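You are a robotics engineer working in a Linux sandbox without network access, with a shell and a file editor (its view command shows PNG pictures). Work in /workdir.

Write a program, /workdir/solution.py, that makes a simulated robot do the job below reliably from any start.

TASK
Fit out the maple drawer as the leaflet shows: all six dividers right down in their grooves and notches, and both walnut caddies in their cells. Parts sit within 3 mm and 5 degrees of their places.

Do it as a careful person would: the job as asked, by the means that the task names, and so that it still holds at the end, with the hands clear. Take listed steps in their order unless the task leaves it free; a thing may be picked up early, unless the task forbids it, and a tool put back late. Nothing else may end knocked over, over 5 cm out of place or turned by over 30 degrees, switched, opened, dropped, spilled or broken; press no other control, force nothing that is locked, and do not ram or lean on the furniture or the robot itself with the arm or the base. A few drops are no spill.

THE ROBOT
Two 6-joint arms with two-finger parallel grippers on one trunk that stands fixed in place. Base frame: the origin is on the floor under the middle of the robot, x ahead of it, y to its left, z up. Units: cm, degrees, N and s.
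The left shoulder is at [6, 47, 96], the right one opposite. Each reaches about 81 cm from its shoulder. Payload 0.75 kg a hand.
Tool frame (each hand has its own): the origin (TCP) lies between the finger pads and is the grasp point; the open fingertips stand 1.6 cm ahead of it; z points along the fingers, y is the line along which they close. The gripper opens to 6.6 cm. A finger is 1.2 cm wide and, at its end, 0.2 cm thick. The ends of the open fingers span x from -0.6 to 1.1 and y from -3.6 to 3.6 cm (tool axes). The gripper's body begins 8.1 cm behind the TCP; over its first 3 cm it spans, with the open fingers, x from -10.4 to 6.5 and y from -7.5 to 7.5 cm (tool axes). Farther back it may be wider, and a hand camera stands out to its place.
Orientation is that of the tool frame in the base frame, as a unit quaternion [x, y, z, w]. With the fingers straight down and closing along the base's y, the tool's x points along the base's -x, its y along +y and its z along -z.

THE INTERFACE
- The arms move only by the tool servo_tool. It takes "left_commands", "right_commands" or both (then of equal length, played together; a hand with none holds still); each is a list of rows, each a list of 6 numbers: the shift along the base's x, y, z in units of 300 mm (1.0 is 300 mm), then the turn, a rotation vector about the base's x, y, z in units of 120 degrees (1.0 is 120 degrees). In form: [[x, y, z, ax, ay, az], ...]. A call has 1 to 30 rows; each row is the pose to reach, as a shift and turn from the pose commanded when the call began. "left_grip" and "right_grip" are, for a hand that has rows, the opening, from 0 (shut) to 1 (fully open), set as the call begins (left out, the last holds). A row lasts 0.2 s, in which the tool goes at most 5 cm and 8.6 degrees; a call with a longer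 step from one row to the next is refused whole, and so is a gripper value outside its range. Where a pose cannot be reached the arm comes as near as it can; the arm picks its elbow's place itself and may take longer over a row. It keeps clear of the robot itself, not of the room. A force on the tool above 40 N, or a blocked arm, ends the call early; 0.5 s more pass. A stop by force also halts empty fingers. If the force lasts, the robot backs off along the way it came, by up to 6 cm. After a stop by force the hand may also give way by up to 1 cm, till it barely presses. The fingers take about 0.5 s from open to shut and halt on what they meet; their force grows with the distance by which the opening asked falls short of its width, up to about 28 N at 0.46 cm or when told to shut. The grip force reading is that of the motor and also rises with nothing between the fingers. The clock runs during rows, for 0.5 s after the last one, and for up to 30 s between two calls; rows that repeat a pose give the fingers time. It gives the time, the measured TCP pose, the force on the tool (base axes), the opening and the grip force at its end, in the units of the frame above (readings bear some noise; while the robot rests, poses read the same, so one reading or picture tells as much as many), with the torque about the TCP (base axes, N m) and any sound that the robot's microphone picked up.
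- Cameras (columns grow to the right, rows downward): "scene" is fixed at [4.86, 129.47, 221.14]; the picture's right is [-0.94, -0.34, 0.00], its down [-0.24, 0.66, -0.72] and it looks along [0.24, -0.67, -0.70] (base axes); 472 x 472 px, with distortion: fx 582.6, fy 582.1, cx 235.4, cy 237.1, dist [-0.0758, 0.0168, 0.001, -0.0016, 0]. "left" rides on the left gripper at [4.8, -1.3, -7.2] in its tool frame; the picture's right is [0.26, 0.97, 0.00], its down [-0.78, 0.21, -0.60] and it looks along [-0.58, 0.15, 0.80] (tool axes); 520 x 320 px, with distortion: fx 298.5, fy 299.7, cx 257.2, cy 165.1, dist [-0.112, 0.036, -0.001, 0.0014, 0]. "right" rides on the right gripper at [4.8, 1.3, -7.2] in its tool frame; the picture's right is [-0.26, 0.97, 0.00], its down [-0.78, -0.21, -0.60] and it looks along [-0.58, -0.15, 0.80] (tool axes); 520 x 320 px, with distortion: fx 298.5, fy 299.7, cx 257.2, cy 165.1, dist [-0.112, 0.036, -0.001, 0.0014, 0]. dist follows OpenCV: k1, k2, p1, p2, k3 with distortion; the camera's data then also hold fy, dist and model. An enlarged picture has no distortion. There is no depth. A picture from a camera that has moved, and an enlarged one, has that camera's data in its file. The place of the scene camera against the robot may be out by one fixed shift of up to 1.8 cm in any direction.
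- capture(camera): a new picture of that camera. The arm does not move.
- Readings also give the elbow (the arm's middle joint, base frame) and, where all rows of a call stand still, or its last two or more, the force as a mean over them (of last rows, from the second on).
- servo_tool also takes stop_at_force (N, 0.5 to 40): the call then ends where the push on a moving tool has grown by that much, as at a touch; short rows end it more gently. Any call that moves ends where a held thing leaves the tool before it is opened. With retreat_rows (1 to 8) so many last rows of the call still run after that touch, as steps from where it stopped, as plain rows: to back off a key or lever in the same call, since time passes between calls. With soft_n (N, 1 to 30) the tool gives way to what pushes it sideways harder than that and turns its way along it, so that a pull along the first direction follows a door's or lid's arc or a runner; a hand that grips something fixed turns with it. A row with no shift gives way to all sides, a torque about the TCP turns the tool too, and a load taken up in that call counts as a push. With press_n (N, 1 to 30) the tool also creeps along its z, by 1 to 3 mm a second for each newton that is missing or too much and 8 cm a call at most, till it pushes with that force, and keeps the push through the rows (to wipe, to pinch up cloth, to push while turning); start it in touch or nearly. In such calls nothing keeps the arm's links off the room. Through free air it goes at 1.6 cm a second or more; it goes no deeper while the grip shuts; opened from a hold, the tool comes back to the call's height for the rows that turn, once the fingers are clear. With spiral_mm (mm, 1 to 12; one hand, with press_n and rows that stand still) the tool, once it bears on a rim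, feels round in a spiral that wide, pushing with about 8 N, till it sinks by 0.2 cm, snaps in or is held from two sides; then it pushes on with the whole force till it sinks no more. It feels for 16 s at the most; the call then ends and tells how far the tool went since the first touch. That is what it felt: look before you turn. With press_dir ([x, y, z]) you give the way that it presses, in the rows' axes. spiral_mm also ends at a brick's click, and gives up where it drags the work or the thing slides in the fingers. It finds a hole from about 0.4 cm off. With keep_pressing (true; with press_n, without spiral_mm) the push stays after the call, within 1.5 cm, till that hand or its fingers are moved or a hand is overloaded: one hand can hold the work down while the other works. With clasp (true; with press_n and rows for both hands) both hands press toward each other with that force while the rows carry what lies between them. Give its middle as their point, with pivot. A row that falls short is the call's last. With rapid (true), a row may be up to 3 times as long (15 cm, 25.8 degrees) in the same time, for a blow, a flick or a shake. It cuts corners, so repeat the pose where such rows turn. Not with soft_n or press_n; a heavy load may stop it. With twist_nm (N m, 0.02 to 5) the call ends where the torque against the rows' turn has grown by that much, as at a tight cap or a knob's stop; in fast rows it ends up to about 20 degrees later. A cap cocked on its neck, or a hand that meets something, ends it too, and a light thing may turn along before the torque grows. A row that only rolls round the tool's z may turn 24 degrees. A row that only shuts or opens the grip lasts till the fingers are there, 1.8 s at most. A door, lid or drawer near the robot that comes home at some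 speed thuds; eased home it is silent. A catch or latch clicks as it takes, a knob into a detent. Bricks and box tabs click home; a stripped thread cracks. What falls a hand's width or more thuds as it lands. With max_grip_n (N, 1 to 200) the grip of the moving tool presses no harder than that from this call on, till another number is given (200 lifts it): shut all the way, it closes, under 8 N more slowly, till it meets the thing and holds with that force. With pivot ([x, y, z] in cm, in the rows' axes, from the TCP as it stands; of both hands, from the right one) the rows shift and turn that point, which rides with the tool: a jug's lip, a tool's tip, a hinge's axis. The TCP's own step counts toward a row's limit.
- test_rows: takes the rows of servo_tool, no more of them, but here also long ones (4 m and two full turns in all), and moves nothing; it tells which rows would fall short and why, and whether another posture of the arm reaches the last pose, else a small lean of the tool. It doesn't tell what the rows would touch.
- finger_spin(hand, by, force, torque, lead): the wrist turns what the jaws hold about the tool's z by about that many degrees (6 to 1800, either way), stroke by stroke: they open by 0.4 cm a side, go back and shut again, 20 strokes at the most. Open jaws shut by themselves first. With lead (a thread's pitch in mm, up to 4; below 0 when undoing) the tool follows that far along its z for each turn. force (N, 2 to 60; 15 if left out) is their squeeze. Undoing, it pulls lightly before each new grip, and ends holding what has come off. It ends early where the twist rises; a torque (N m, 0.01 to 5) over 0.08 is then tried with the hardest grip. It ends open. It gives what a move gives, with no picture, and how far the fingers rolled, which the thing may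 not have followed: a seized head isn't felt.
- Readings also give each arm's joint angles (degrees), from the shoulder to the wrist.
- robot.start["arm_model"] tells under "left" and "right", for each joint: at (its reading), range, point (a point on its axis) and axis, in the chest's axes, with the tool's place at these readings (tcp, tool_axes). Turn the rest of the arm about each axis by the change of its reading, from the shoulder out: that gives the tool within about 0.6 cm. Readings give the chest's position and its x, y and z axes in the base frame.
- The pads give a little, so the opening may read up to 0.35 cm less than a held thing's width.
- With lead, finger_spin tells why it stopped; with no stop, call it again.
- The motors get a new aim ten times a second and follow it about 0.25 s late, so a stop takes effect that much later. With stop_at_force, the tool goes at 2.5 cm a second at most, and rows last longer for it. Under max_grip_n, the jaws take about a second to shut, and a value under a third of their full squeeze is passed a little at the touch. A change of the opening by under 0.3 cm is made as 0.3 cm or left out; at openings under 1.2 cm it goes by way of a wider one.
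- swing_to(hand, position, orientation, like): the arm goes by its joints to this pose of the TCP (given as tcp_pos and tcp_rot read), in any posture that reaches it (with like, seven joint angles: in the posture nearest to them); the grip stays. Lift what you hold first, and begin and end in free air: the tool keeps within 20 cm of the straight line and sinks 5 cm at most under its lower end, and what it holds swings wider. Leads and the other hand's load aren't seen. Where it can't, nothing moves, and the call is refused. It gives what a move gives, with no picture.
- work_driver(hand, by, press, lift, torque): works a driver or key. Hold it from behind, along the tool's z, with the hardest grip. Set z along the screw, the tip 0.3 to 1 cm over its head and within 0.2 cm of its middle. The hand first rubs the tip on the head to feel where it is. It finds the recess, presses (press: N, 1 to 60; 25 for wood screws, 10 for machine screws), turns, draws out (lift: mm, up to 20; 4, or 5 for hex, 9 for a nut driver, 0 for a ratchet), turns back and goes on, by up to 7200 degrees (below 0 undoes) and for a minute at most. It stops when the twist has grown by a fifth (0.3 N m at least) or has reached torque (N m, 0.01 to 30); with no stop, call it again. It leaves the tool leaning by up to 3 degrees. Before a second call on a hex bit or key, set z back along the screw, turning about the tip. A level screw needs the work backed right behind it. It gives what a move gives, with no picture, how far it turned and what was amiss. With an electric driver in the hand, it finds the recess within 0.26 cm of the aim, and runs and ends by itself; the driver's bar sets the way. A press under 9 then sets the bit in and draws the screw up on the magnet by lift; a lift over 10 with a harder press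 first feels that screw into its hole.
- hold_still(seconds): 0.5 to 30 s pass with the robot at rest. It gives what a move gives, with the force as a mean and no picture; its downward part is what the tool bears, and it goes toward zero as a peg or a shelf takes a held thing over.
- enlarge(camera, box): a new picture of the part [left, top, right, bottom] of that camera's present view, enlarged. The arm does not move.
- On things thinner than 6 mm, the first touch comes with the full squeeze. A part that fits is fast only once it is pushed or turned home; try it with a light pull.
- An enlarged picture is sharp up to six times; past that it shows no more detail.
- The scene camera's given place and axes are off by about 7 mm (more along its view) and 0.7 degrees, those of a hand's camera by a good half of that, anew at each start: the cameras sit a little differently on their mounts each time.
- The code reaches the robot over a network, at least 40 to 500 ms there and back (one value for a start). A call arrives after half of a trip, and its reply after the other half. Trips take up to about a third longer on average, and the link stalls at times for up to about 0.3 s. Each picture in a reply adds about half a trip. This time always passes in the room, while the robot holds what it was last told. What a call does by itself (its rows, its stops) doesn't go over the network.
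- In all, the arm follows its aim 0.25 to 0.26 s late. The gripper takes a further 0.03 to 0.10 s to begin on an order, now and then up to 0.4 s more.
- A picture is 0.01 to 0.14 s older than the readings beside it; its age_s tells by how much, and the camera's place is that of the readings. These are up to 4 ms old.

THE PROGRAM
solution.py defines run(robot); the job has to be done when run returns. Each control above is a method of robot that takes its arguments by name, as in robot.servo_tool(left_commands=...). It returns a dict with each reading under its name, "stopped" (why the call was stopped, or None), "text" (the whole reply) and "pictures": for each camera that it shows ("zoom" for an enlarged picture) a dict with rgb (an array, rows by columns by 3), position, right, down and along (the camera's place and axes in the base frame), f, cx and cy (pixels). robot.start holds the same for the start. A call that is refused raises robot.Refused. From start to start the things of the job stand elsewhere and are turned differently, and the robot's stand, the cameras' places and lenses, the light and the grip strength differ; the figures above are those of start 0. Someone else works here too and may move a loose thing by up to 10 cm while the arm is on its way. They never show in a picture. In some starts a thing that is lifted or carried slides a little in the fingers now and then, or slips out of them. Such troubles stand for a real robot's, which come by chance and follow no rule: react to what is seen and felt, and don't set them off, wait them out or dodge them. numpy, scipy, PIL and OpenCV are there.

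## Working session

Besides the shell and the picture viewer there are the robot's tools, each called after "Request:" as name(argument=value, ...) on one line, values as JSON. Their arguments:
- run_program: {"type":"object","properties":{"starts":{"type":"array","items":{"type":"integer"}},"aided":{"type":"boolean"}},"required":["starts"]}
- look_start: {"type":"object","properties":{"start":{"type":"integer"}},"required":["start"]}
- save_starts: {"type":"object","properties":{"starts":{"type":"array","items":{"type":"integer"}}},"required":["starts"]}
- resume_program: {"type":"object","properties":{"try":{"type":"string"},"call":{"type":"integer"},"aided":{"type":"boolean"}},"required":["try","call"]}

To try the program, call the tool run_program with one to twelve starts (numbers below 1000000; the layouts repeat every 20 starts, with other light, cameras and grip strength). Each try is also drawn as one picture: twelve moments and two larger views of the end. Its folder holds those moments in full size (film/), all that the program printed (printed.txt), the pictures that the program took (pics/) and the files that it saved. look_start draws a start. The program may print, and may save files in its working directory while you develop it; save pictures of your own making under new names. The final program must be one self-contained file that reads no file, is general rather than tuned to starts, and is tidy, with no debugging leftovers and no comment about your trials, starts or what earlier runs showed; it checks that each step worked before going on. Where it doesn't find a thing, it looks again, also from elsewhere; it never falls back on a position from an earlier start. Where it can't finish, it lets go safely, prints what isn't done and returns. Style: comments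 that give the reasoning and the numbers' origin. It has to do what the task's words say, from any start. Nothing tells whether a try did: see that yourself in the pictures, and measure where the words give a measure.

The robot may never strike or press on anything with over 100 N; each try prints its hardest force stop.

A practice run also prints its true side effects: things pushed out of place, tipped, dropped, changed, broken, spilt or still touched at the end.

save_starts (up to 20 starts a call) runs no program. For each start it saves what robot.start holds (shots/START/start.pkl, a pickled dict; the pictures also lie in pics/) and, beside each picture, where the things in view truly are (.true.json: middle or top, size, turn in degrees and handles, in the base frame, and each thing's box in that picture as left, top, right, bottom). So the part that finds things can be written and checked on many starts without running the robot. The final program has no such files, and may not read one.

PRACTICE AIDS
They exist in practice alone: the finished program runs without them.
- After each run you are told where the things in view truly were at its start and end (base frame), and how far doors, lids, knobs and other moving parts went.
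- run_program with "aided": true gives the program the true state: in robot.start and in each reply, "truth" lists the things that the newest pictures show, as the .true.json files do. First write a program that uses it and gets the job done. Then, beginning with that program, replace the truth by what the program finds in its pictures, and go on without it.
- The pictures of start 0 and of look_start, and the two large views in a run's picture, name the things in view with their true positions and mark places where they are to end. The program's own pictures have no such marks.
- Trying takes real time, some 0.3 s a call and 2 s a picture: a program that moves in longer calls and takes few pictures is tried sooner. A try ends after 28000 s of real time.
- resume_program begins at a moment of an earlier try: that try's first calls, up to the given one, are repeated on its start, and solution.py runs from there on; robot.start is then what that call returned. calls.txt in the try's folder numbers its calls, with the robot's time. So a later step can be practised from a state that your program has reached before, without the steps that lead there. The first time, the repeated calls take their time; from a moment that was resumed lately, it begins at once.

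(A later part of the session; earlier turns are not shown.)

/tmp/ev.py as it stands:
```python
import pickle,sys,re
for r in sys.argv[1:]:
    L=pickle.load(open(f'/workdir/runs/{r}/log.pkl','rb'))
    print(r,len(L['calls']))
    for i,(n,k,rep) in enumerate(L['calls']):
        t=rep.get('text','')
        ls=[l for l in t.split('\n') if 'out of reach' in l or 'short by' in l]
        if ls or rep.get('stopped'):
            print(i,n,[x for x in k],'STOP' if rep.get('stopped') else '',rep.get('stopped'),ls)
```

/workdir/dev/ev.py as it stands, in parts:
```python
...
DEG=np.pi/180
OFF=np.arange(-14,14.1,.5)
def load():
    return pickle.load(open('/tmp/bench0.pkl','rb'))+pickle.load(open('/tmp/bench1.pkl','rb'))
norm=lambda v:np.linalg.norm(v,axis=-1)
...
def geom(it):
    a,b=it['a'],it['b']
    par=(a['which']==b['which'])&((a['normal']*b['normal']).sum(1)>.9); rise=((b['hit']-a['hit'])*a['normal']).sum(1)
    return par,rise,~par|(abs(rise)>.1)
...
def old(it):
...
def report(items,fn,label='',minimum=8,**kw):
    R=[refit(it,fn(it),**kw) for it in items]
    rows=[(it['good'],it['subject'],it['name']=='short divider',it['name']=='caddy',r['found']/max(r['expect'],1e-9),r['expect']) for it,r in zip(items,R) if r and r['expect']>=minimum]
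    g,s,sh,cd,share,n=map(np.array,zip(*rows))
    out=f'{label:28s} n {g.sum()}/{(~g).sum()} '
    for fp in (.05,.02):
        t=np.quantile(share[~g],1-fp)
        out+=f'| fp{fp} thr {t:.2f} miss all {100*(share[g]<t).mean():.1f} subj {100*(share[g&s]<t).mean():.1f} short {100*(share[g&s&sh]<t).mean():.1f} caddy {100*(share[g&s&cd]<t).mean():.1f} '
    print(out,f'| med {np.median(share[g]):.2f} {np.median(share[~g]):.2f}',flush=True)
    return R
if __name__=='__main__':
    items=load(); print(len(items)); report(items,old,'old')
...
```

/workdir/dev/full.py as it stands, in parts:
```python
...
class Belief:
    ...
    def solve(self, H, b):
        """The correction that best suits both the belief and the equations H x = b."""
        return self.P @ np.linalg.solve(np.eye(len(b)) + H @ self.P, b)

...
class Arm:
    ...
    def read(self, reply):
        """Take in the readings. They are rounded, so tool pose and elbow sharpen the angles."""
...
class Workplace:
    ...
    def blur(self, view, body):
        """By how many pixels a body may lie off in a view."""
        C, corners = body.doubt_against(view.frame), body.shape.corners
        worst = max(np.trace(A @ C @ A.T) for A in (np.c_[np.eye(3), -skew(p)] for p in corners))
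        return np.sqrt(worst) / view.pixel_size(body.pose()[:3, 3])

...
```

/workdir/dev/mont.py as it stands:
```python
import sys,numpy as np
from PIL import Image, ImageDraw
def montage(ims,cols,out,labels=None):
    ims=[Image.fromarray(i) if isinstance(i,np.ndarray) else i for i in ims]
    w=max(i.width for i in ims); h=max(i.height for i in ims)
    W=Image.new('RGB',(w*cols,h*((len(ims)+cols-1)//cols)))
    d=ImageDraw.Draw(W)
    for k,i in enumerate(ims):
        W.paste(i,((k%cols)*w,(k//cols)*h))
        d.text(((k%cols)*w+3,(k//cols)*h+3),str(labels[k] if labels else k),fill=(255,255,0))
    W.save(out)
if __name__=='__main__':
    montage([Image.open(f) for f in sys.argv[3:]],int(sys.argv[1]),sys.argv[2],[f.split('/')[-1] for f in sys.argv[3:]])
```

```bash
cd /workdir/dev; cat > ev4.py <<'EOF'
from ev import *
import sys
items=load()
for it in items:
    par,rise,keep=geom(it); a,b=it['a'],it['b']
    for k in ('col','hid','slope','edge','depth'): it[k]=it[k][keep]
    for s in (a,b):
        for k in list(s): s[k]=s[k][keep]
items=[it for it in items if len(it['edge'])>=12]
def refit2(it,S,sigma,x0=None,rest=.15):
    J=it['slope']; _,e,c=np.unique(it['edge'],return_inverse=True,return_counts=True)
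    prec=1/(.25+c[e]/2*(.0625+(.015*it['f']/it['depth'])**2)); P=np.diag(sigma**2)
    x=np.zeros(6) if x0 is None else x0.copy(); xp=x.copy(); hid=it['hid'][:,2:-2]
    score,rise,weight=S['score'],S['rise'],S['weight']
    ispeak=(score[:,1:-1]>score[:,:-2])&(score[:,1:-1]>=score[:,2:])&~hid; allw=weight[:,1:-1]*ispeak; i=np.arange(len(J))[:,None]
    for reach in (10,5,2.5):
        pw=allw*(abs(OFF[2:-2]-(J@x)[:,None])<=reach+1); j=np.argsort(-pw,1)[:,:3]; st=np.minimum(pw[i,j],1) if 'cap' not in S else np.minimum(pw[i,j],S['cap'][i,j+1])
        a,b,c=(rise[i,j+m] for m in range(3)); off=OFF[j+2]+np.clip(.25*(a-c)/np.minimum(a-2*b+c,-1e-6),-.75,.75)
        window=np.minimum(reach,2+3*np.sqrt((J@P*J).sum(1)))
        for nar in .75**np.arange(7):
            width=np.maximum(.9,.75*window*nar); miss=(off-(J@x)[:,None])/width[:,None]
            w=st*np.exp(-.5*miss**2); w/=w.sum(1,keepdims=True)+S.get('rest',.15)
            tr=J.T*(prec*.9/width); H=tr*w.sum(1)@J
            x=xp+P@np.linalg.solve(np.eye(6)+H@P,tr@(w*(off-(J@xp)[:,None])).sum(1))
    return dict(x=x,w=w.sum(1),found=(w.sum(1)*S['count']).sum(),expect=S['expect'].sum())
TIGHT=np.r_[[.12]*3,[.8*DEG]*3]
def report2(fn,label='',conv=True,items=items):
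    rows=[]; cv=[]; rng=np.random.default_rng(0); R=[]
    for it in items:
        S=fn(it); r=refit2(it,S,TIGHT); R.append(r); J=it['slope']; d=rng.normal(size=6)
        if r['expect']>=8: rows.append((it['good'],it['subject'],it['name']=='short divider',it['name']=='caddy',r['found']/r['expect'],r['expect'],it['seen']))
        if conv and it['good'] and it['seen'] and it['subject'] and len(J)>30:
            d=d*TIGHT; k=4.5/np.sqrt(((J@d)**2).mean()); r1=refit2(it,S,TIGHT*k,r['x']+d*k); r0=refit2(it,S,TIGHT*k,r['x'])
            cv.append((np.sqrt(((J@(r1['x']-r0['x']))**2).mean()),np.sqrt(((J@r['x'])**2).mean())))
    g,s,sh,cd,share,n,seen=map(np.array,zip(*rows)); out=f'{label:34s} '
    for fp in (.05,.02):
        t=np.quantile(share[~g],1-fp)
        out+=f'| fp{fp} thr {t:.2f} miss {100*(share[g]<t).mean():4.1f} sub {100*(share[g&s]<t).mean():4.1f} sho {100*(share[g&s&sh]<t).mean():4.1f} cad {100*(share[g&s&cd]<t).mean():4.1f} '
    out+=f'| med {np.median(share[g]):.2f} {np.median(share[~g]):.2f}'
    if conv: cv=np.array(cv); out+=f' | lost {100*(cv[:,0]>1.5).mean():.1f} moved {np.median(cv[:,1]):.2f}'
    print(out,flush=True); return R
def old2(it):
    S=old(it); S['weight']=S['score']/.12*(S['score']>.025); return S
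def new(pad=15,full=.12,thr=.025,st=.1,floor=.1,rest=.15,back=1.,tau=.19,kt=2,W=4,hol=1.,power=1):
    def fn(it):
        a,b=it['a'],it['b']; col=it['col']; rise=col[:,2:]-col[:,:-2]; ratio=rise/(cv2.blur(col,(13,1))[:,1:-1]+pad)
        dL=ratio.mean(2); score=np.hypot(dL,kt*(ratio[...,0]-ratio[...,1]))
        lg=np.log(np.maximum(col,0)+4); T=lg[...,0]-lg[...,1]+.12*lg.mean(2); T=cv2.blur(T,(3,1)); T=np.pad(T,((0,0),(W,W)),'edge'); t=(T[:,2*W:]-T[:,:-2*W])[:,1:-1]
        ex=((b['wood']==1)*1.-(a['wood']==1))[:,None]
        off=np.where(ex!=0,np.maximum(tau-ex*t,0),np.maximum(abs(t)-.05,0))
        compat=floor+(1-floor)*np.exp(-.5*(off/st)**2)
        lv=lambda s:np.where(s['wood']==5,-2,(s['normal'][:,2]>.7)*1.)
        up=np.sign(lv(b)-lv(a))*((a['wood']==b['wood'])|(a['wood']==5)|(b['wood']==5)); h=(a['wood']==5)!=(b['wood']==5)
        compat=compat*np.where(up[:,None]*dL<0,np.where(h,hol,back)[:,None],1)
        one=np.ones(len(col))
        return dict(score=score,rise=norm(rise),weight=(score/full)**power*(score>thr)*compat,cap=compat,count=one,expect=one,rest=rest)
    return fn
if __name__=='__main__':
    report2(old2,'old')
    for kw in eval(sys.argv[1]): report2(new(**kw),' '.join(f'{k}={v}' for k,v in kw.items()))
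EOF
time python3 ev4.py "[dict(floor=1),dict(),dict(floor=.02),dict(floor=.02,st=.07),dict(floor=.02,back=.3,hol=.1),dict(floor=.02,pad=30),dict(floor=.02,rest=.4),dict(floor=.02,power=2),dict(floor=.02,power=2,full=.2),dict(floor=.02,thr=.05)]"
```

```text
old                                | fp0.05 thr 0.43 miss  6.1 sub  6.8 sho 12.2 cad 12.1 | fp0.02 thr 0.56 miss 15.8 sub 17.0 sho 23.5 cad 29.5 | med 0.74 0.14 | lost 3.6 moved 0.23
floor=1                            | fp0.05 thr 0.58 miss  4.6 sub  4.9 sho  2.3 cad 10.7 | fp0.02 thr 0.65 miss  6.1 sub  6.5 sho  3.0 cad 12.8 | med 0.82 0.30 | lost 2.5 moved 0.27
                                   | fp0.05 thr 0.51 miss  3.7 sub  3.9 sho  2.3 cad  9.0 | fp0.02 thr 0.57 miss  4.7 sub  5.1 sho  2.3 cad 11.3 | med 0.79 0.23 | lost 3.1 moved 0.27
floor=0.02                         | fp0.05 thr 0.49 miss  3.4 sub  3.8 sho  2.1 cad  9.0 | fp0.02 thr 0.56 miss  4.6 sub  5.0 sho  2.5 cad 10.9 | med 0.78 0.22 | lost 3.5 moved 0.28
floor=0.02 st=0.07                 | fp0.05 thr 0.45 miss  3.4 sub  3.5 sho  2.3 cad  8.2 | fp0.02 thr 0.53 miss  5.7 sub  6.1 sho  7.3 cad 10.9 | med 0.75 0.19 | lost 4.2 moved 0.28
floor=0.02 back=0.3 hol=0.1        | fp0.05 thr 0.44 miss  3.2 sub  3.6 sho  2.1 cad  8.8 | fp0.02 thr 0.50 miss  4.0 sub  4.3 sho  2.3 cad 10.2 | med 0.75 0.19 | lost 2.6 moved 0.27
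floor=0.02 pad=30                  | fp0.05 thr 0.41 miss  2.9 sub  3.4 sho  2.1 cad  8.6 | fp0.02 thr 0.49 miss  3.7 sub  4.2 sho  2.3 cad 10.0 | med 0.77 0.17 | lost 2.6 moved 0.27
floor=0.02 rest=0.4                | fp0.05 thr 0.32 miss  2.9 sub  3.4 sho  2.1 cad  8.6 | fp0.02 thr 0.38 miss  3.7 sub  4.2 sho  2.7 cad  9.8 | med 0.61 0.14 | lost 3.8 moved 0.27
floor=0.02 power=2                 | fp0.05 thr 0.40 miss  2.9 sub  3.4 sho  2.1 cad  8.6 | fp0.02 thr 0.47 miss  3.7 sub  4.2 sho  2.3 cad 10.0 | med 0.76 0.17 | lost 2.0 moved 0.27
floor=0.02 power=2 full=0.2        | fp0.05 thr 0.32 miss  2.5 sub  3.0 sho  2.1 cad  7.9 | fp0.02 thr 0.41 miss  3.8 sub  4.3 sho  2.5 cad 10.5 | med 0.68 0.12 | lost 1.8 moved 0.27
floor=0.02 thr=0.05                | fp0.05 thr 0.39 miss  2.9 sub  3.4 sho  2.1 cad  8.6 | fp0.02 thr 0.46 miss  3.7 sub  4.1 sho  2.3 cad 10.0 | med 0.76 0.15 | lost 2.5 moved 0.28
real	2m5.646s
user	2m5.369s
sys	0m0.332s
```

```bash
cd /workdir/dev; cat > ev5.py <<'EOF'
from ev4 import *
R=report2(new(floor=.02,power=2,full=.16,pad=25,back=.3,hol=.1),conv=False)
L=[(r['found']/r['expect'],it) for r,it in zip(R,items)]
import collections
by=collections.defaultdict(list)
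for s,it in L:
    if it['good'] and s<.42: by[it['run'],it['name']].append(f"{it['n']}{it['cam'][0]}{'H' if it['held'] else 's' if it['subject'] else ''}{'' if it['seen'] else '!'}:{s:.2f}/{len(it['edge'])}")
for k,v in by.items(): print(k,' '.join(v))
print('false')
for lo,hi in ((12,20),(20,30),(30,50),(50,80),(80,150),(150,1000)):
    b=np.array([s for s,it in L if not it['good'] and lo<=len(it['edge'])<hi]); g=np.array([s for s,it in L if it['good'] and it['seen'] and lo<=len(it['edge'])<hi])
    print(lo,hi,len(b),np.percentile(b,[50,90,95,99]).round(2),len(g),np.percentile(g,[1,5,10,50]).round(2))
EOF
python3 ev5.py
```

```text
                                   | fp0.05 thr 0.30 miss  2.5 sub  3.0 sho  2.1 cad  8.0 | fp0.02 thr 0.41 miss  4.0 sub  4.5 sho  2.5 cad 10.9 | med 0.67 0.10
('018_start6', 'caddy') 207hH!:0.36/241 210hH!:0.16/245 212oH!:0.37/266 222hH!:0.20/229 234hH!:0.13/238 242oH!:0.34/259 245oH!:0.35/252 248oH!:0.35/257 249hH!:0.20/240 254oH!:0.34/251 255hH!:0.15/190 258hH!:0.09/286 264hH!:0.11/283 270hH!:0.21/184 273hH!:0.30/182 284oH!:0.35/243 287oH!:0.36/242 291hH!:0.14/239 300hH!:0.12/225 303hH!:0.15/248 306hH!:0.25/260 312hH!:0.17/231 315hH!:0.20/232 317oH!:0.37/225 318hH!:0.20/227 320oH!:0.40/215 321hH!:0.13/200 324hH!:0.22/201 327hH!:0.22/201 331sH!:0.33/122 334sH!:0.26/117 337sH!:0.32/116 343sH!:0.25/138 345hH!:0.09/272 351hH!:0.13/327
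('018_start6', 'four-notch divider') 214s!:0.34/55
('018_start6', 'two-notch divider') 318h!:0.30/41
('018_start10', 'two-notch divider') 46sH!:0.36/122 49ss!:0.41/146
('018_start10', 'four-notch divider') 78sH!:0.34/116
('018_start10', 'cross divider') 235s:0.39/83
('018_start10', 'caddy') 278sH!:0.00/86 293sH!:0.00/100
('018_start16', 'short divider') 243oH!:0.41/98 254ss!:0.41/62
('018_start16', 'cross divider') 262s!:0.36/79 280s!:0.38/96
('018_start19', 'short divider') 230hH:0.38/103
('018_start21', 'drawer') 20h!:0.37/35
('018_start23', 'two-notch divider') 47sH:0.41/139
('018_start23', 'four-notch divider') 79sH!:0.39/160 82sH!:0.40/151 85sH!:0.37/144
('018_start23', 'caddy') 241sH!:0.41/116 270sH!:0.23/58 276sH!:0.21/64 282sH!:0.18/79 285sH!:0.17/79 288sH!:0.22/74 291sH!:0.15/87 297sH!:0.18/68 300sH!:0.13/77 303sH!:0.10/67 306ss!:0.15/54
('018_start25', 'four-notch divider') 61sH!:0.37/142 67sH!:0.33/154 70sH!:0.32/155 73sH!:0.29/153 79sH!:0.16/157 82ss!:0.27/167
('018_start25', 'two-notch divider') 105s!:0.22/25
('018_start25', 'short divider') 216sH!:0.00/61 219sH!:0.00/59 225sH!:0.01/65 237sH!:0.01/66 240s!:0.31/69 243sH!:0.00/60 246sH!:0.00/62 249sH!:0.00/65 252ss!:0.00/41
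('018_start25', 'caddy') 304sH!:0.11/174 307ss!:0.34/34 367sH!:0.35/67 379sH!:0.24/98 382sH!:0.26/122 385sH!:0.10/80 388sH!:0.14/109 391sH!:0.14/83 394ss!:0.17/76
('018_start47', 'two-notch divider') 32oH:0.42/81 35oH:0.40/86 44oH:0.39/96
('018_start34', 'drawer') 270o:0.42/84
('018_start35', 'four-notch divider') 46s!:0.29/22
('018_start35', 'short divider') 158sH!:0.07/57
falseTraceback (most recent call last):
  File "/workdir/dev/ev5.py", line 12, in <module>
    print(lo,hi,len(b),np.percentile(b,[50,90,95,99]).round(2),len(g),np.percentile(g,[1,5,10,50]).round(2))
                       ~~~~~~~~~~~~~^^^^^^^^^^^^^^^^^
    return _quantile_unchecked(
        a, q, axis, out, overwrite_input, method, keepdims, weights)
    return _ureduce(a,
                    func=_quantile_ureduce_func,
    ...<5 lines>...
                    overwrite_input=overwrite_input,
                    method=method)
    r = func(a, **kwargs)
    result = _quantile(arr,
                       quantiles=q,
    ...<2 lines>...
                       out=out,
                       weights=wgt)
    slices_having_nans = np.isnan(arr[-1, ...])
                                  ~~~^^^^^^^^^
IndexError: index -1 is out of bounds for axis 0 with size 0
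```

```bash
cd /workdir; python3 dev/mont.py 3 /tmp/m1.jpg runs/018_start6/v207.jpg runs/018_start6/v210.jpg runs/018_start6/v212.jpg runs/018_start6/v258.jpg runs/018_start6/v287.jpg runs/018_start6/v345.jpg runs/018_start25/v216.jpg runs/018_start10/v278.jpg runs/018_start23/v282.jpg; awk '/look 19[5-9]|look 2[0-2][0-9] /{f=1} /look 230 /{f=0} f' runs/018_start6/printed.txt | cut -c1-200
```

```text
  look 195 call 395 right f522 blur 1 dra:0.81/61 two!:0.50/29 fou:0.59/14 cro:0.62/18 cro:0.57/31 sho!:0.00/1 sho:0.68/21 cad!:0.42/175 cad!:0.00/1 0.6s
  look 196 call 396 scene f2831 blur 0 dra:0.86/34 two:0.84/37 fou!:0.00/7 cro:0.86/10 cro:0.82/37 sho!:0.00/8 cad:0.65/114 0.5s
  look 197 call 397 left f273 blur 0 dra:0.86/22 two!:0.49/26 fou:0.56/9 cro:0.68/44 cro!:0.84/3 sho!:0.15/4 cad!:0.34/219 0.2s
  look 198 call 399 right f555 blur 0 dra:0.81/67 two!:0.44/19 fou:0.56/19 cro:0.63/15 cro:0.61/30 sho:0.56/25 cad!:0.41/163 0.3s
  look 199 call 400 scene f2836 blur 0 dra:0.86/42 two:0.82/50 fou!:0.00/8 cro:0.86/19 cro:0.81/54 sho!:0.00/9 cad:0.55/133 0.6s
  look 200 call 401 left f273 blur 1 dra:0.86/12 two:0.54/33 fou!:0.49/13 cro:0.76/38 cad!:0.30/219 0.2s
  look 201 call 402 right f555 blur 0 dra:0.77/79 two!:0.43/15 fou:0.52/20 cro:0.60/15 cro:0.60/23 sho:0.61/21 cad!:0.46/186 0.6s
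  look 202 call 403 scene f2836 blur 0 dra:0.86/42 two:0.83/51 fou!:0.00/8 cro:0.84/19 cro:0.82/55 sho!:0.00/9 cad:0.56/134 0.6s
  look 203 call 404 left f273 blur 0 dra:0.86/14 two!:0.50/34 fou!:0.43/13 cro:0.76/37 cad!:0.38/223 0.2s
  look 204 call 406 right f623 blur 2 dra:0.77/44 two:0.59/25 fou:0.67/13 cro:0.61/15 cro:0.61/10 cad!:0.47/193 cad!:0.29/3 0.5s
  look 205 call 407 scene f2834 blur 0 dra:0.84/41 two:0.80/53 fou!:0.08/9 cro:0.86/18 cro:0.82/55 sho!:0.00/8 cad:0.53/133 0.6s
  look 206 call 408 left f273 blur 0 dra!:0.86/14 two!:0.51/33 fou!:0.44/14 cro!:0.65/37 cad!:0.30/219 0.2s
@@ h  63.5 miss [ 3.3 -1.3 -1.4] lean -9.8 [0.85 4.78] [45.9, 3.3, 85.1] 90.0 2 [82.1, 88.1]
  look 207 call 410 right f629 blur 0 dra:0.82/40 two:0.56/23 fou!:0.46/12 cro:0.55/18 cro:0.54/20 sho!:0.00/2 sho!:0.82/4 cad!:0.45/185 cad!:0.86/5 0.6s
  look 208 call 411 scene f2864 blur 0 dra:0.86/42 two:0.81/53 fou!:0.00/8 cro:0.86/19 cro:0.86/56 sho!:0.00/9 cad:0.54/150 0.6s
  look 209 call 412 left f273 blur 1 dra!:0.86/15 two!:0.49/37 fou!:0.60/13 cro!:0.62/38 cro!:0.36/1 cad!:0.28/215 0.2s
  look 210 call 413 right f625 blur 0 dra:0.86/39 two:0.55/23 fou:0.61/13 cro:0.59/20 cro:0.72/13 sho!:0.00/2 sho!:0.72/3 cad!:0.41/188 cad!:0.84/5 0.6s
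  look 211 call 414 scene f2834 blur 0 dra:0.82/44 two:0.82/52 fou!:0.08/9 cro:0.85/18 cro:0.86/55 sho!:0.00/8 cad:0.54/154 0.6s
  look 212 call 415 left f273 blur 1 dra:0.85/16 two!:0.45/39 fou:0.57/13 cro:0.63/38 cro!:0.57/2 cad!:0.33/223 0.2s
  look 213 call 417 right f558 blur 1 dra:0.81/53 two!:0.38/14 fou:0.61/15 cro:0.62/23 cro!:0.41/40 sho:0.70/17 cad!:0.32/179 0.5s
  look 214 call 418 scene f2864 blur 0 dra:0.82/44 two:0.82/53 fou!:0.00/6 cro:0.84/19 cro:0.83/56 sho!:0.00/9 cad:0.57/134 0.6s
  look 215 call 419 left f273 blur 0 dra:0.79/45 two!:0.35/40 fou:0.63/12 cro:0.68/36 cad!:0.39/170 0.2s
@@ h  63.5 miss [ 1.5 -3.4 -0.9] lean -9.5 [1.11 5.  ] [45.4, 3.6, 85.3] 90.0 0 [82.5, 88.2]
  look 216 call 421 right f561 blur 0 dra:0.81/57 two!:0.39/21 fou:0.66/21 cro:0.69/21 cro:0.57/38 sho:0.68/17 cad!:0.46/194 0.6s
  look 217 call 422 scene f2836 blur 0 dra:0.86/42 two:0.82/52 fou!:0.08/9 cro:0.83/19 cro:0.83/55 sho!:0.00/8 cad:0.60/134 0.6s
  look 218 call 423 left f273 blur 1 dra!:0.87/12 two!:0.39/37 fou!:0.58/12 cro!:0.73/42 cro!:0.58/1 cad!:0.22/174 0.2s
  look 219 call 424 right f558 blur 0 dra:0.84/53 two!:0.30/16 fou:0.66/20 cro:0.78/22 cro:0.56/36 sho:0.76/17 cad!:0.34/211 0.6s
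  look 220 call 425 scene f2834 blur 0 dra:0.83/42 two:0.83/52 fou!:0.07/9 cro:0.85/18 cro:0.83/55 sho!:0.00/9 cad:0.59/135 0.6s
  look 221 call 426 left f273 blur 1 dra!:0.86/14 two!:0.30/38 fou!:0.57/13 cro!:0.69/42 cro!:0.56/1 cad!:0.22/171 0.2s
  look 222 call 428 right f554 blur 1 dra:0.84/46 two!:0.43/8 fou:0.68/18 cro:0.72/13 cro:0.61/36 sho!:0.00/1 sho!:0.79/7 cad!:0.34/186 0.5s
  look 223 call 429 scene f2834 blur 0 dra:0.83/42 two:0.82/52 fou!:0.09/9 cro:0.85/18 cro:0.85/57 sho!:0.00/8 cad:0.58/142 0.6s
  look 224 call 430 left f273 blur 1 dra:0.87/12 two!:0.41/42 fou:0.60/10 cro:0.61/40 cro!:0.25/16 cad!:0.35/207 0.2s
@@ h  63.5 miss [ 1.1 -2.6 -0.7] lean -9.2 [1.27 5.23] [45.2, 4.0, 85.6] 90.0 0 [82.8, 88.4]
  look 225 call 432 right f550 blur 0 dra:0.85/37 two!:0.37/11 fou:0.65/21 cro:0.76/14 cro:0.67/36 sho!:0.81/7 cad!:0.25/194 0.5s
  look 226 call 433 scene f2864 blur 0 dra:0.85/43 two:0.82/52 fou!:0.00/6 cro:0.85/19 cro:0.85/54 sho!:0.00/9 cad:0.59/151 0.6s
  look 227 call 434 left f273 blur 1 dra!:0.86/15 two!:0.37/40 fou!:0.56/11 cro!:0.64/41 sho!:0.10/4 cad!:0.19/163 0.2s
  look 228 call 435 right f554 blur 0 dra:0.83/38 two!:0.31/16 fou:0.69/21 cro:0.70/16 cro:0.75/40 sho!:0.79/7 cad!:0.28/164 0.5s
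  look 229 call 436 scene f2834 blur 0 dra:0.80/45 two:0.84/52 fou!:0.00/8 cro:0.84/18 cro:0.85/55 sho!:0.00/9 cad:0.63/144 0.6s
```

View /tmp/m1.jpg

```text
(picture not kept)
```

```bash
cd /workdir; awk '/checkpoint 6/{f=1} /look 197 /{f=0} f' runs/018_start6/printed.txt | cut -c1-200; grep -v '^  look\|^   colour' runs/018_start6/printed.txt | awk '/checkpoint 6/{f=1} f' | cut -c1-160 | head -70; python3 dev/mont.py 3 /tmp/m1.jpg runs/018_start6/v18[4-9].jpg runs/018_start6/v19[0-5].jpg
```

```text
checkpoint 6 at call 371
caddy cost 0.4 left [0.39 0.   4.53] [-0.17  0.   -0.98] 0.8 [  9.35 -10.35   0.6 ] 371
  look 187 call 374 left f273 blur 1 cad:0.72/182 0.1s
  look 188 call 376 left f273 blur 1 cad:0.73/205 0.1s
   opening 0.68 [ 0.65  0.29 -0.38  0.2   0.02  0.09]
  look 189 call 387 right f590 blur 2 dra:0.80/75 two:0.64/34 fou:0.71/13 cro:0.68/16 cro:0.73/21 sho:0.69/13 cad!:0.42/178 cad:0.73/16 0.7s
  look 190 call 388 scene f2831 blur 0 dra:0.82/36 two:0.81/37 fou!:0.00/7 cro:0.86/9 cro:0.79/37 sho!:0.00/8 cad:0.61/125 0.5s
  look 191 call 389 left f273 blur 1 dra:0.83/23 two!:0.42/26 fou:0.57/9 cro:0.71/42 cro!:0.71/3 sho!:0.37/4 cad!:0.46/214 0.2s
  look 192 call 390 right f582 blur 0 dra:0.80/73 two:0.64/32 fou:0.76/11 cro:0.65/15 cro:0.73/23 sho:0.69/15 cad!:0.42/178 cad:0.69/19 0.7s
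  look 193 call 391 scene f2831 blur 0 dra:0.82/35 two:0.82/36 fou!:0.00/7 cro!:0.87/6 cro:0.80/38 sho!:0.00/8 cad:0.62/124 0.5s
  look 194 call 392 left f273 blur 0 dra:0.86/22 two!:0.41/26 fou:0.69/9 cro:0.69/42 cro!:0.79/2 sho!:0.23/4 cad!:0.45/215 0.2s
  look 195 call 395 right f522 blur 1 dra:0.81/61 two!:0.50/29 fou:0.59/14 cro:0.62/18 cro:0.57/31 sho!:0.00/1 sho:0.68/21 cad!:0.42/175 cad!:0.00/1 0.6s
  look 196 call 396 scene f2831 blur 0 dra:0.86/34 two:0.84/37 fou!:0.00/7 cro:0.86/10 cro:0.82/37 sho!:0.00/8 cad:0.65/114 0.5s
checkpoint 6 at call 371
caddy cost 0.4 left [0.39 0.   4.53] [-0.17  0.   -0.98] 0.8 [  9.35 -10.35   0.6 ] 371
   opening 0.68 [ 0.65  0.29 -0.38  0.2   0.02  0.09]
@@ h  63.5 miss [ 3.3 -1.3 -1.4] lean -9.8 [0.85 4.78] [45.9, 3.3, 85.1] 90.0 2 [82.1, 88.1]
@@ h  63.5 miss [ 1.5 -3.4 -0.9] lean -9.5 [1.11 5.  ] [45.4, 3.6, 85.3] 90.0 0 [82.5, 88.2]
@@ h  63.5 miss [ 1.1 -2.6 -0.7] lean -9.2 [1.27 5.23] [45.2, 4.0, 85.6] 90.0 0 [82.8, 88.4]
@@ h  63.5 miss [-0.3 -1.8 -0.6] lean -9.1 [1.45 5.41] [44.8, 4.3, 85.8] 90.0 1 [82.9, 88.7]
@@ h  63.5 miss [0.1 3.  2.3] lean -9.3 [1.54 5.53] [44.8, 4.9, 86.2] 91.0 1 [83.3, 89.1]
@@ h  54.0 miss [0.6 1.2 0.2] lean -9.4 [1.54 5.53] [44.9, 4.7, 85.0] 91.0 1 [82.1, 88.0]
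@@ h  43.0 miss [ 0.9  0.7 -3.1] lean -10.0 [1.61 5.6 ] [44.9, 4.7, 83.7] 90.0 1 [80.8, 86.6]
@@ h  43.0 miss [-0.2 -0.7  2.3] lean -9.8 [1.55 5.6 ] [44.8, 4.6, 84.2] 91.0 1 [81.3, 87.1]
The left arm: stopped in row 12 (left hand): the force on the tool changed by as much as was asked; the commanded pose now lies on the row's line, as far along 
@@ h  10.0 miss [ 4.2 -4.4 30.8] lean -14.3 [1.63 5.4 ] [45.4, 4.2, 83.7] 91.0 3 [80.8, 86.7]
@@ h  43.0 miss [ 1.1  0.  -0.5] lean -14.1 [1.58 5.4 ] [44.9, 4.6, 83.9] 90.0 1 [81.0, 86.7]
The left arm: stopped in row 11 (left hand): the force on the tool changed by as much as was asked; the commanded pose now lies on the row's line, as far along 
@@ h  10.0 miss [ 6.  -4.7 31. ] lean -17.8 [1.65 5.31] [45.5, 4.2, 83.7] 90.0 2 [80.8, 86.6]
@@ h  43.0 miss [ 0.8 -0.7 -3. ] lean -18.5 [1.63 5.6 ] [44.9, 4.5, 83.6] 90.0 1 [80.8, 86.5]
The left arm: stopped in row 11 (left hand): the force on the tool changed by as much as was asked; the commanded pose now lies on the row's line, as far along 
@@ h  10.0 miss [ 5.6 -5.  30.9] lean -22.3 [1.67 5.44] [45.5, 4.1, 83.7] 90.0 3 [80.8, 86.6]
@@ h  43.0 miss [1.  1.7 1. ] lean -22.8 [1.65 5.45] [45.0, 4.7, 84.0] 91.0 1 [81.2, 86.9]
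The left arm: stopped in row 12 (left hand): the force on the tool changed by as much as was asked; the commanded pose now lies on the row's line, as far along 
@@ h  10.0 miss [ 2.4 -2.9 51.9] lean -25.3 [1.09 3.29] [45.6, 4.0, 83.7] 90.0 3 [80.8, 86.7]
@@ h  43.0 miss [  1.1  -0.8 -11.1] lean -28.1 [0.99 5.67] [45.8, 3.8, 83.2] 91.0 5 [80.0, 86.4]
@@ h  43.0 miss [-4.9  6.1 12.6] lean -32.2 [0.76 4.49] [45.6, 4.0, 84.5] 90.0 2 [81.5, 87.5]
@@ h  54.0 miss [3.9 1.8 2. ] lean -27.3 [0.66 4.29] [46.0, 3.4, 84.2] 90.0 5 [81.1, 87.4]
@@ h  54.0 miss [-0.3 -0.6 -1.9] lean -25.9 [0.62 4.2 ] [45.7, 3.0, 83.8] 90.0 1 [80.9, 86.7]
@@ h  43.0 miss [-0.2 -1.6 -0.2] lean -26.6 [0.61 4.2 ] [45.9, 2.9, 82.9] 90.0 1 [80.0, 85.7]
@@ h  10.0 miss [ 1.5  2.  -0.7] lean -26.7 [0.7  4.17] [45.9, 3.3, 79.5] 90.0 0 [76.7, 82.3]
@@ h   1.0 miss [2.1 1.2 0.8] lean -26.8 [0.7  4.15] [46.0, 3.2, 78.7] 90.0 0 [75.9, 81.6]
@@ h   1.0 miss [ 0.5 -1.2 -0.1] lean -26.6 [0.66 4.19] [45.9, 3.0, 78.7] 90.0 1 [75.8, 81.5]
@@ h   1.0 miss [-0.2 -1.   0.3] lean -26.4 [0.66 4.17] [45.8, 3.0, 78.7] 90.0 0 [75.8, 81.5]
@@ h   1.0 miss [-0.  -0.6 -0.3] lean -25.7 [0.66 4.19] [45.7, 3.0, 78.7] 90.0 1 [75.8, 81.5]
   left at [-1.52 -0.04 -0.01  0.17 -0.13 -0.18]
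checkpoint 7 at call 635
caddy cost 0.2 left [0.39 0.   4.53] [-0.17  0.   -0.98] 0.8 [ 9.35 10.35  0.6 ] 635
   opening 0.68 [ 1.53 -1.01  0.78 -0.29 -0.24 -0.29]
@@ h  63.5 miss [-0.1  1.6 -0.4] lean -9.2 [0.54 4.52] [45.8, 23.9, 84.9] 90.0 0 [82.1, 87.7]
@@ h  54.0 miss [ 1.5  0.1 -1.6] lean -9.3 [0.57 4.5 ] [46.0, 23.8, 83.8] 90.0 1 [81.0, 86.7]
@@ h  54.0 miss [-1.5  1.1 -1.2] lean -8.3 [0.58 4.56] [45.8, 23.9, 83.9] 90.0 0 [81.1, 86.7]
@@ h  54.0 miss [ 0.1  0.7 -0.1] lean -7.6 [0.56 4.6 ] [45.9, 23.8, 84.1] 90.0 1 [81.2, 86.9]
@@ h  43.0 miss [ 0.6  1.  -0.8] lean -9.1 [0.58 4.52] [45.9, 23.9, 82.8] 90.0 2 [79.9, 85.7]
@@ h  10.0 miss [-0.  -0.7 -0.9] lean -8.7 [0.61 4.52] [45.9, 23.7, 79.5] 90.0 1 [76.7, 82.4]
@@ h   1.0 miss [ 0.8  0.4 -0.6] lean -8.6 [0.6  4.53] [46.0, 23.8, 78.6] 90.0 1 [75.8, 81.5]
   left at [ 0.17  0.15 -0.08  0.03  0.69  0.02]
   review two-notch divider 3 [ 0.21  0.03  0.01  0.01 -0.48 -0.04]
   review four-notch divider 3 [ 0.29 -0.1   0.42 -0.01  0.45  0.15]
   review cross divider 3 [ 0.16 -0.72  0.16 -0.57  0.01 -0.03]
   review cross divider 3 [-0.13 -0.05  0.37 -0.33  0.01  0.02]
   review short divider 1 [ 0.66 -0.26  0.47 -0.34  0.01 -0.19]
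   review short divider 3 [-0.13 -0.11  0.17  0.22  0.02 -0.06]
   review caddy 2 [-1.78 -0.08 -0.14  0.27  0.11 -0.19]
   review caddy 3 [ 0.2   0.14 -0.12  0.04  0.69  0.04]
The drawer is fitted out.
real 2387 cpu 167 calls 694
```

View /tmp/m1.jpg

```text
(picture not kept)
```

```bash
cd /workdir/dev; python3 - <<'EOF'
s=open('ev4.py').read()
s=s.replace("items=[it for it in items if len(it['edge'])>=12]","""items=[it for it in items if len(it['edge'])>=12 and not (it['run']=='018_start6' and it['name']=='caddy' and 198<=it['n']<=352)
       and not (it['good'] and it['cam']=='scene' and not it['seen'])]""")
s=s.replace("def new(pad=15,full=.12,thr=.025,st=.1,floor=.1,rest=.15,back=1.,tau=.19,kt=2,W=4,hol=1.,power=1):","def new(pad=25,full=.16,thr=.0,st=.1,floor=.02,rest=.15,back=.3,tau=.19,kt=2,W=4,hol=.1,power=2,dark=1,same=.05,box=13):")
s=s.replace("cv2.blur(col,(13,1))[:,1:-1]+pad)\n        dL","cv2.blur(col,(box,1))[:,1:-1]+pad)\n        dL").replace("abs(t)-.05","abs(t)-same")
s=s.replace("one=np.ones(len(col))","one=np.where((a['wood']==5)&(b['wood']==5),dark,1.)")
s=s.replace("for fp in (.05,.02):","for fp in (.02,.005):")
s=s.replace("    report2(old2,'old')\n","    if len(sys.argv)>2: report2(old2,'old')\n")
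open('ev4.py','w').write(s)
EOF
(python3 ev4.py "[dict(),dict(dark=0),dict(back=1),dict(back=.1),dict(hol=.3),dict(floor=1),dict(st=.15),dict(st=.07),dict(tau=.12),dict(same=0),dict(same=1),dict(W=2),dict(W=3)]" old > /tmp/a.txt &
python3 ev4.py "[dict(kt=0),dict(kt=1),dict(kt=3),dict(pad=15),dict(pad=40),dict(full=.1),dict(full=.25),dict(power=3),dict(power=1.5),dict(rest=.3),dict(rest=.07),dict(box=5),dict(box=25)]" > /tmp/b.txt; wait); cat /tmp/a.txt /tmp/b.txt
```

```text
old                                | fp0.02 thr 0.57 miss 10.8 sub 11.4 sho 20.9 cad 15.9 | fp0.005 thr 0.71 miss 37.3 sub 38.8 sho 41.0 cad 60.0 | med 0.75 0.13 | lost 3.6 moved 0.23
                                   | fp0.02 thr 0.42 miss  0.3 sub  0.2 sho  0.2 cad  0.0 | fp0.005 thr 0.60 miss 18.1 sub 19.5 sho 25.5 cad 20.6 | med 0.68 0.11 | lost 2.3 moved 0.27
dark=0                             | fp0.02 thr 0.41 miss  0.3 sub  0.2 sho  0.2 cad  0.0 | fp0.005 thr 0.60 miss 16.2 sub 17.1 sho 25.5 cad 10.7 | med 0.70 0.10 | lost 2.3 moved 0.27
back=1                             | fp0.02 thr 0.41 miss  0.2 sub  0.1 sho  0.2 cad  0.0 | fp0.005 thr 0.60 miss 10.6 sub 10.9 sho 18.9 cad 11.9 | med 0.71 0.12 | lost 2.0 moved 0.27
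back=0.1                           | fp0.02 thr 0.42 miss  0.6 sub  0.5 sho  0.7 cad  0.0 | fp0.005 thr 0.60 miss 25.8 sub 27.9 sho 31.4 cad 27.1 | med 0.67 0.10 | lost 2.2 moved 0.27
hol=0.3                            | fp0.02 thr 0.42 miss  0.4 sub  0.3 sho  0.5 cad  0.0 | fp0.005 thr 0.60 miss 18.0 sub 19.5 sho 25.5 cad 20.6 | med 0.68 0.11 | lost 2.3 moved 0.27
floor=1                            | fp0.02 thr 0.50 miss  1.0 sub  0.8 sho  0.2 cad  0.0 | fp0.005 thr 0.68 miss 28.9 sub 29.7 sho 18.4 cad 43.8 | med 0.73 0.17 | lost 2.0 moved 0.27
st=0.15                            | fp0.02 thr 0.45 miss  0.4 sub  0.2 sho  0.0 cad  0.0 | fp0.005 thr 0.65 miss 25.4 sub 26.3 sho 25.2 cad 36.6 | med 0.71 0.13 | lost 1.9 moved 0.27
st=0.07                            | fp0.02 thr 0.38 miss  0.6 sub  0.7 sho  2.2 cad  0.0 | fp0.005 thr 0.57 miss 20.3 sub 22.3 sho 32.4 cad 23.4 | med 0.66 0.09 | lost 2.1 moved 0.27
tau=0.12                           | fp0.02 thr 0.43 miss  0.3 sub  0.1 sho  0.2 cad  0.0 | fp0.005 thr 0.61 miss 15.9 sub 16.4 sho 15.0 cad 25.9 | med 0.70 0.13 | lost 2.3 moved 0.27
same=0                             | fp0.02 thr 0.39 miss  0.2 sub  0.1 sho  0.2 cad  0.0 | fp0.005 thr 0.58 miss 21.8 sub 24.1 sho 28.4 cad 37.1 | med 0.66 0.10 | lost 2.3 moved 0.27
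same=1                             | fp0.02 thr 0.43 miss  0.5 sub  0.4 sho  0.0 cad  0.0 | fp0.005 thr 0.64 miss 25.7 sub 26.2 sho 28.7 cad 25.9 | med 0.71 0.11 | lost 1.6 moved 0.27
W=2                                | fp0.02 thr 0.41 miss  0.5 sub  0.4 sho  0.5 cad  0.0 | fp0.005 thr 0.61 miss 22.6 sub 24.0 sho 32.1 cad 15.7 | med 0.68 0.11 | lost 2.2 moved 0.26
W=3                                | fp0.02 thr 0.42 miss  0.5 sub  0.4 sho  0.7 cad  0.0 | fp0.005 thr 0.62 miss 23.5 sub 24.6 sho 31.9 cad 23.9 | med 0.69 0.11 | lost 2.1 moved 0.27
kt=0                               | fp0.02 thr 0.38 miss  1.8 sub  2.0 sho  2.2 cad  0.0 | fp0.005 thr 0.55 miss 24.8 sub 28.0 sho 36.5 cad 12.4 | med 0.61 0.09 | lost 2.3 moved 0.28
kt=1                               | fp0.02 thr 0.39 miss  0.8 sub  0.8 sho  0.5 cad  0.0 | fp0.005 thr 0.58 miss 23.3 sub 25.7 sho 33.8 cad 18.9 | med 0.64 0.09 | lost 1.9 moved 0.28
kt=3                               | fp0.02 thr 0.43 miss  0.1 sub  0.1 sho  0.2 cad  0.0 | fp0.005 thr 0.62 miss 14.8 sub 15.4 sho 20.1 cad 20.1 | med 0.71 0.13 | lost 2.2 moved 0.27
pad=15                             | fp0.02 thr 0.43 miss  0.2 sub  0.1 sho  0.2 cad  0.0 | fp0.005 thr 0.61 miss 14.6 sub 15.8 sho 22.1 cad 14.4 | med 0.70 0.13 | lost 2.1 moved 0.27
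pad=40                             | fp0.02 thr 0.40 miss  0.5 sub  0.3 sho  0.2 cad  0.0 | fp0.005 thr 0.58 miss 21.8 sub 23.8 sho 27.0 cad 31.8 | med 0.65 0.09 | lost 2.6 moved 0.27
full=0.1                           | fp0.02 thr 0.46 miss  0.1 sub  0.1 sho  0.2 cad  0.0 | fp0.005 thr 0.65 miss 13.4 sub 14.8 sho 20.6 cad 18.2 | med 0.74 0.16 | lost 2.5 moved 0.27
full=0.25                          | fp0.02 thr 0.36 miss  1.0 sub  0.8 sho  0.2 cad  0.0 | fp0.005 thr 0.54 miss 32.7 sub 34.4 sho 37.0 cad 36.3 | med 0.59 0.07 | lost 2.5 moved 0.26
power=3                            | fp0.02 thr 0.39 miss  0.9 sub  0.6 sho  0.7 cad  0.0 | fp0.005 thr 0.57 miss 24.5 sub 25.3 sho 29.2 cad 30.3 | med 0.64 0.07 | lost 1.9 moved 0.27
power=1.5                          | fp0.02 thr 0.43 miss  0.1 sub  0.0 sho  0.0 cad  0.0 | fp0.005 thr 0.62 miss 14.7 sub 16.3 sho 23.0 cad 15.4 | med 0.71 0.15 | lost 2.4 moved 0.27
rest=0.3                           | fp0.02 thr 0.32 miss  0.6 sub  0.5 sho  1.0 cad  0.0 | fp0.005 thr 0.48 miss 17.8 sub 19.0 sho 24.8 cad 19.4 | med 0.56 0.07 | lost 2.5 moved 0.26
rest=0.07                          | fp0.02 thr 0.51 miss  0.3 sub  0.2 sho  0.2 cad  0.0 | fp0.005 thr 0.73 miss 22.0 sub 23.6 sho 26.2 cad 31.8 | med 0.79 0.16 | lost 1.8 moved 0.27
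box=5                              | fp0.02 thr 0.41 miss  0.3 sub  0.2 sho  0.2 cad  0.0 | fp0.005 thr 0.61 miss 19.9 sub 21.4 sho 27.5 cad 25.1 | med 0.68 0.11 | lost 1.9 moved 0.27
box=25                             | fp0.02 thr 0.42 miss  0.3 sub  0.2 sho  0.0 cad  0.0 | fp0.005 thr 0.60 miss 18.2 sub 19.5 sho 25.2 cad 20.9 | med 0.68 0.11 | lost 2.2 moved 0.27
```

```bash
cd /workdir/dev; cat > ev6.py <<'EOF'
from ev4 import *
def simple(pad=20,full=.12,kt=2.5,tau=.12,floor=.02,W=4,dk=0,power=2,rest=.15,dark=1,lo=0):
    def fn(it):
        a,b=it['a'],it['b']; col=it['col']; rise=col[:,2:]-col[:,:-2]; level=cv2.blur(col,(13,1))[:,1:-1]; ratio=rise/(level+pad)
        dL=ratio.mean(2); dR=ratio[...,0]-ratio[...,1]; score=np.hypot(dL,kt*dR)
        t=cv2.blur(dR+.12*dL,(2*W+1,1))*(2*W+1)/2
        ex=((b['wood']==1)*1.-(a['wood']==1))[:,None]
        compat=np.where(ex!=0,np.clip((ex*t-lo)/tau,floor,1),1)
        lv=level[:,27].mean(1); cnt=(lv/(lv+dk))**2 if dk>=0 else np.clip(lv/-dk,0,1)
        cnt=cnt*np.where((a['wood']==5)&(b['wood']==5),dark,1.)
        return dict(score=score,rise=norm(rise),weight=(score/full)**power*compat,cap=compat,count=cnt,expect=cnt,rest=rest)
    return fn
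if __name__=='__main__':
  import ev4
  for kw in eval(sys.argv[1]): report2(simple(**kw),' '.join(f'{k}={v}' for k,v in kw.items()))
EOF
sed -i 's/for fp in (.02,.005):/for fp in (.02,.01):/' ev4.py
(python3 ev6.py "[dict(),dict(dark=0),dict(dk=10),dict(dk=25),dict(dk=-40),dict(dk=-60),dict(tau=.08),dict(tau=.16),dict(W=2,tau=.08),dict(W=6),dict(lo=-.04,tau=.16),dict(lo=.03,tau=.08)]" > /tmp/a.txt &
python3 ev6.py "[dict(kt=2),dict(kt=4),dict(pad=10),dict(pad=30),dict(full=.08),dict(full=.16),dict(full=.2),dict(power=1.5),dict(rest=.08,full=.16),dict(floor=.1),dict(floor=0)]" > /tmp/b.txt; wait); cat /tmp/a.txt /tmp/b.txt
```

```text
                                   | fp0.02 thr 0.50 miss  0.3 sub  0.2 sho  0.2 cad  0.0 | fp0.01 thr 0.61 miss  1.9 sub  1.8 sho  0.7 cad  0.5 | med 0.79 0.18 | lost 1.9 moved 0.27
dark=0                             | fp0.02 thr 0.50 miss  0.3 sub  0.2 sho  0.2 cad  0.0 | fp0.01 thr 0.61 miss  2.0 sub  1.9 sho  0.7 cad  0.7 | med 0.79 0.18 | lost 1.9 moved 0.27
dk=10                              | fp0.02 thr 0.49 miss  0.3 sub  0.2 sho  0.0 cad  0.0 | fp0.01 thr 0.60 miss  1.3 sub  1.1 sho  0.2 cad  0.5 | med 0.80 0.17 | lost 1.9 moved 0.27
dk=25                              | fp0.02 thr 0.50 miss  0.4 sub  0.4 sho  0.2 cad  0.0 | fp0.01 thr 0.58 miss  0.9 sub  0.8 sho  0.2 cad  0.0 | med 0.80 0.16 | lost 1.9 moved 0.27
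dk=-40                             | fp0.02 thr 0.50 miss  0.2 sub  0.2 sho  0.0 cad  0.0 | fp0.01 thr 0.60 miss  1.3 sub  1.2 sho  0.2 cad  0.5 | med 0.80 0.17 | lost 1.9 moved 0.27
dk=-60                             | fp0.02 thr 0.50 miss  0.3 sub  0.3 sho  0.2 cad  0.0 | fp0.01 thr 0.59 miss  1.0 sub  1.0 sho  0.2 cad  0.2 | med 0.80 0.17 | lost 1.9 moved 0.27
tau=0.08                           | fp0.02 thr 0.50 miss  0.2 sub  0.2 sho  0.0 cad  0.0 | fp0.01 thr 0.62 miss  2.0 sub  1.9 sho  1.0 cad  0.5 | med 0.79 0.18 | lost 1.9 moved 0.27
tau=0.16                           | fp0.02 thr 0.49 miss  0.3 sub  0.3 sho  0.2 cad  0.0 | fp0.01 thr 0.61 miss  1.9 sub  1.8 sho  1.0 cad  0.5 | med 0.78 0.18 | lost 1.6 moved 0.27
W=2 tau=0.08                       | fp0.02 thr 0.50 miss  0.2 sub  0.2 sho  0.2 cad  0.0 | fp0.01 thr 0.61 miss  2.0 sub  1.9 sho  0.7 cad  0.7 | med 0.79 0.18 | lost 1.8 moved 0.27
W=6                                | fp0.02 thr 0.50 miss  0.2 sub  0.2 sho  0.0 cad  0.0 | fp0.01 thr 0.62 miss  2.2 sub  2.2 sho  1.5 cad  0.5 | med 0.79 0.18 | lost 1.8 moved 0.27
lo=-0.04 tau=0.16                  | fp0.02 thr 0.51 miss  0.3 sub  0.2 sho  0.0 cad  0.0 | fp0.01 thr 0.62 miss  1.8 sub  1.8 sho  1.0 cad  0.5 | med 0.79 0.19 | lost 2.1 moved 0.27
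lo=0.03 tau=0.08                   | fp0.02 thr 0.49 miss  0.4 sub  0.4 sho  0.2 cad  0.0 | fp0.01 thr 0.61 miss  2.3 sub  2.2 sho  1.5 cad  0.7 | med 0.79 0.17 | lost 1.9 moved 0.27
kt=2                               | fp0.02 thr 0.48 miss  0.2 sub  0.1 sho  0.0 cad  0.0 | fp0.01 thr 0.61 miss  2.3 sub  2.2 sho  1.0 cad  1.0 | med 0.78 0.17 | lost 1.7 moved 0.27
kt=4                               | fp0.02 thr 0.56 miss  0.6 sub  0.6 sho  0.2 cad  0.0 | fp0.01 thr 0.64 miss  2.1 sub  2.1 sho  1.2 cad  0.7 | med 0.81 0.22 | lost 2.4 moved 0.27
pad=10                             | fp0.02 thr 0.56 miss  0.8 sub  0.7 sho  0.2 cad  0.0 | fp0.01 thr 0.63 miss  2.1 sub  2.1 sho  1.5 cad  0.2 | med 0.80 0.21 | lost 2.1 moved 0.26
pad=30                             | fp0.02 thr 0.48 miss  0.2 sub  0.2 sho  0.0 cad  0.2 | fp0.01 thr 0.61 miss  3.2 sub  3.2 sho  1.7 cad  4.0 | med 0.78 0.16 | lost 1.9 moved 0.27
full=0.08                          | fp0.02 thr 0.57 miss  0.6 sub  0.6 sho  0.2 cad  0.0 | fp0.01 thr 0.64 miss  1.6 sub  1.8 sho  1.0 cad  0.5 | med 0.81 0.23 | lost 2.7 moved 0.27
full=0.16                          | fp0.02 thr 0.47 miss  0.3 sub  0.2 sho  0.0 cad  0.2 | fp0.01 thr 0.60 miss  3.6 sub  3.3 sho  1.0 cad  4.0 | med 0.76 0.15 | lost 1.6 moved 0.26
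full=0.2                           | fp0.02 thr 0.45 miss  0.6 sub  0.4 sho  0.0 cad  0.2 | fp0.01 thr 0.58 miss  5.6 sub  4.9 sho  2.5 cad  6.5 | med 0.73 0.12 | lost 1.7 moved 0.26
power=1.5                          | fp0.02 thr 0.55 miss  0.6 sub  0.6 sho  0.2 cad  0.0 | fp0.01 thr 0.63 miss  1.7 sub  1.6 sho  0.7 cad  0.5 | med 0.80 0.22 | lost 1.5 moved 0.27
rest=0.08 full=0.16                | fp0.02 thr 0.54 miss  0.3 sub  0.3 sho  0.0 cad  0.0 | fp0.01 thr 0.67 miss  3.2 sub  3.0 sho  1.2 cad  1.7 | med 0.84 0.19 | lost 1.5 moved 0.27
floor=0.1                          | fp0.02 thr 0.50 miss  0.2 sub  0.2 sho  0.0 cad  0.0 | fp0.01 thr 0.60 miss  1.2 sub  1.1 sho  0.2 cad  0.2 | med 0.79 0.19 | lost 1.8 moved 0.27
floor=0                            | fp0.02 thr 0.49 miss  0.2 sub  0.2 sho  0.2 cad  0.0 | fp0.01 thr 0.62 miss  2.4 sub  2.4 sho  1.2 cad  0.5 | med 0.79 0.18 | lost 1.9 moved 0.27
```

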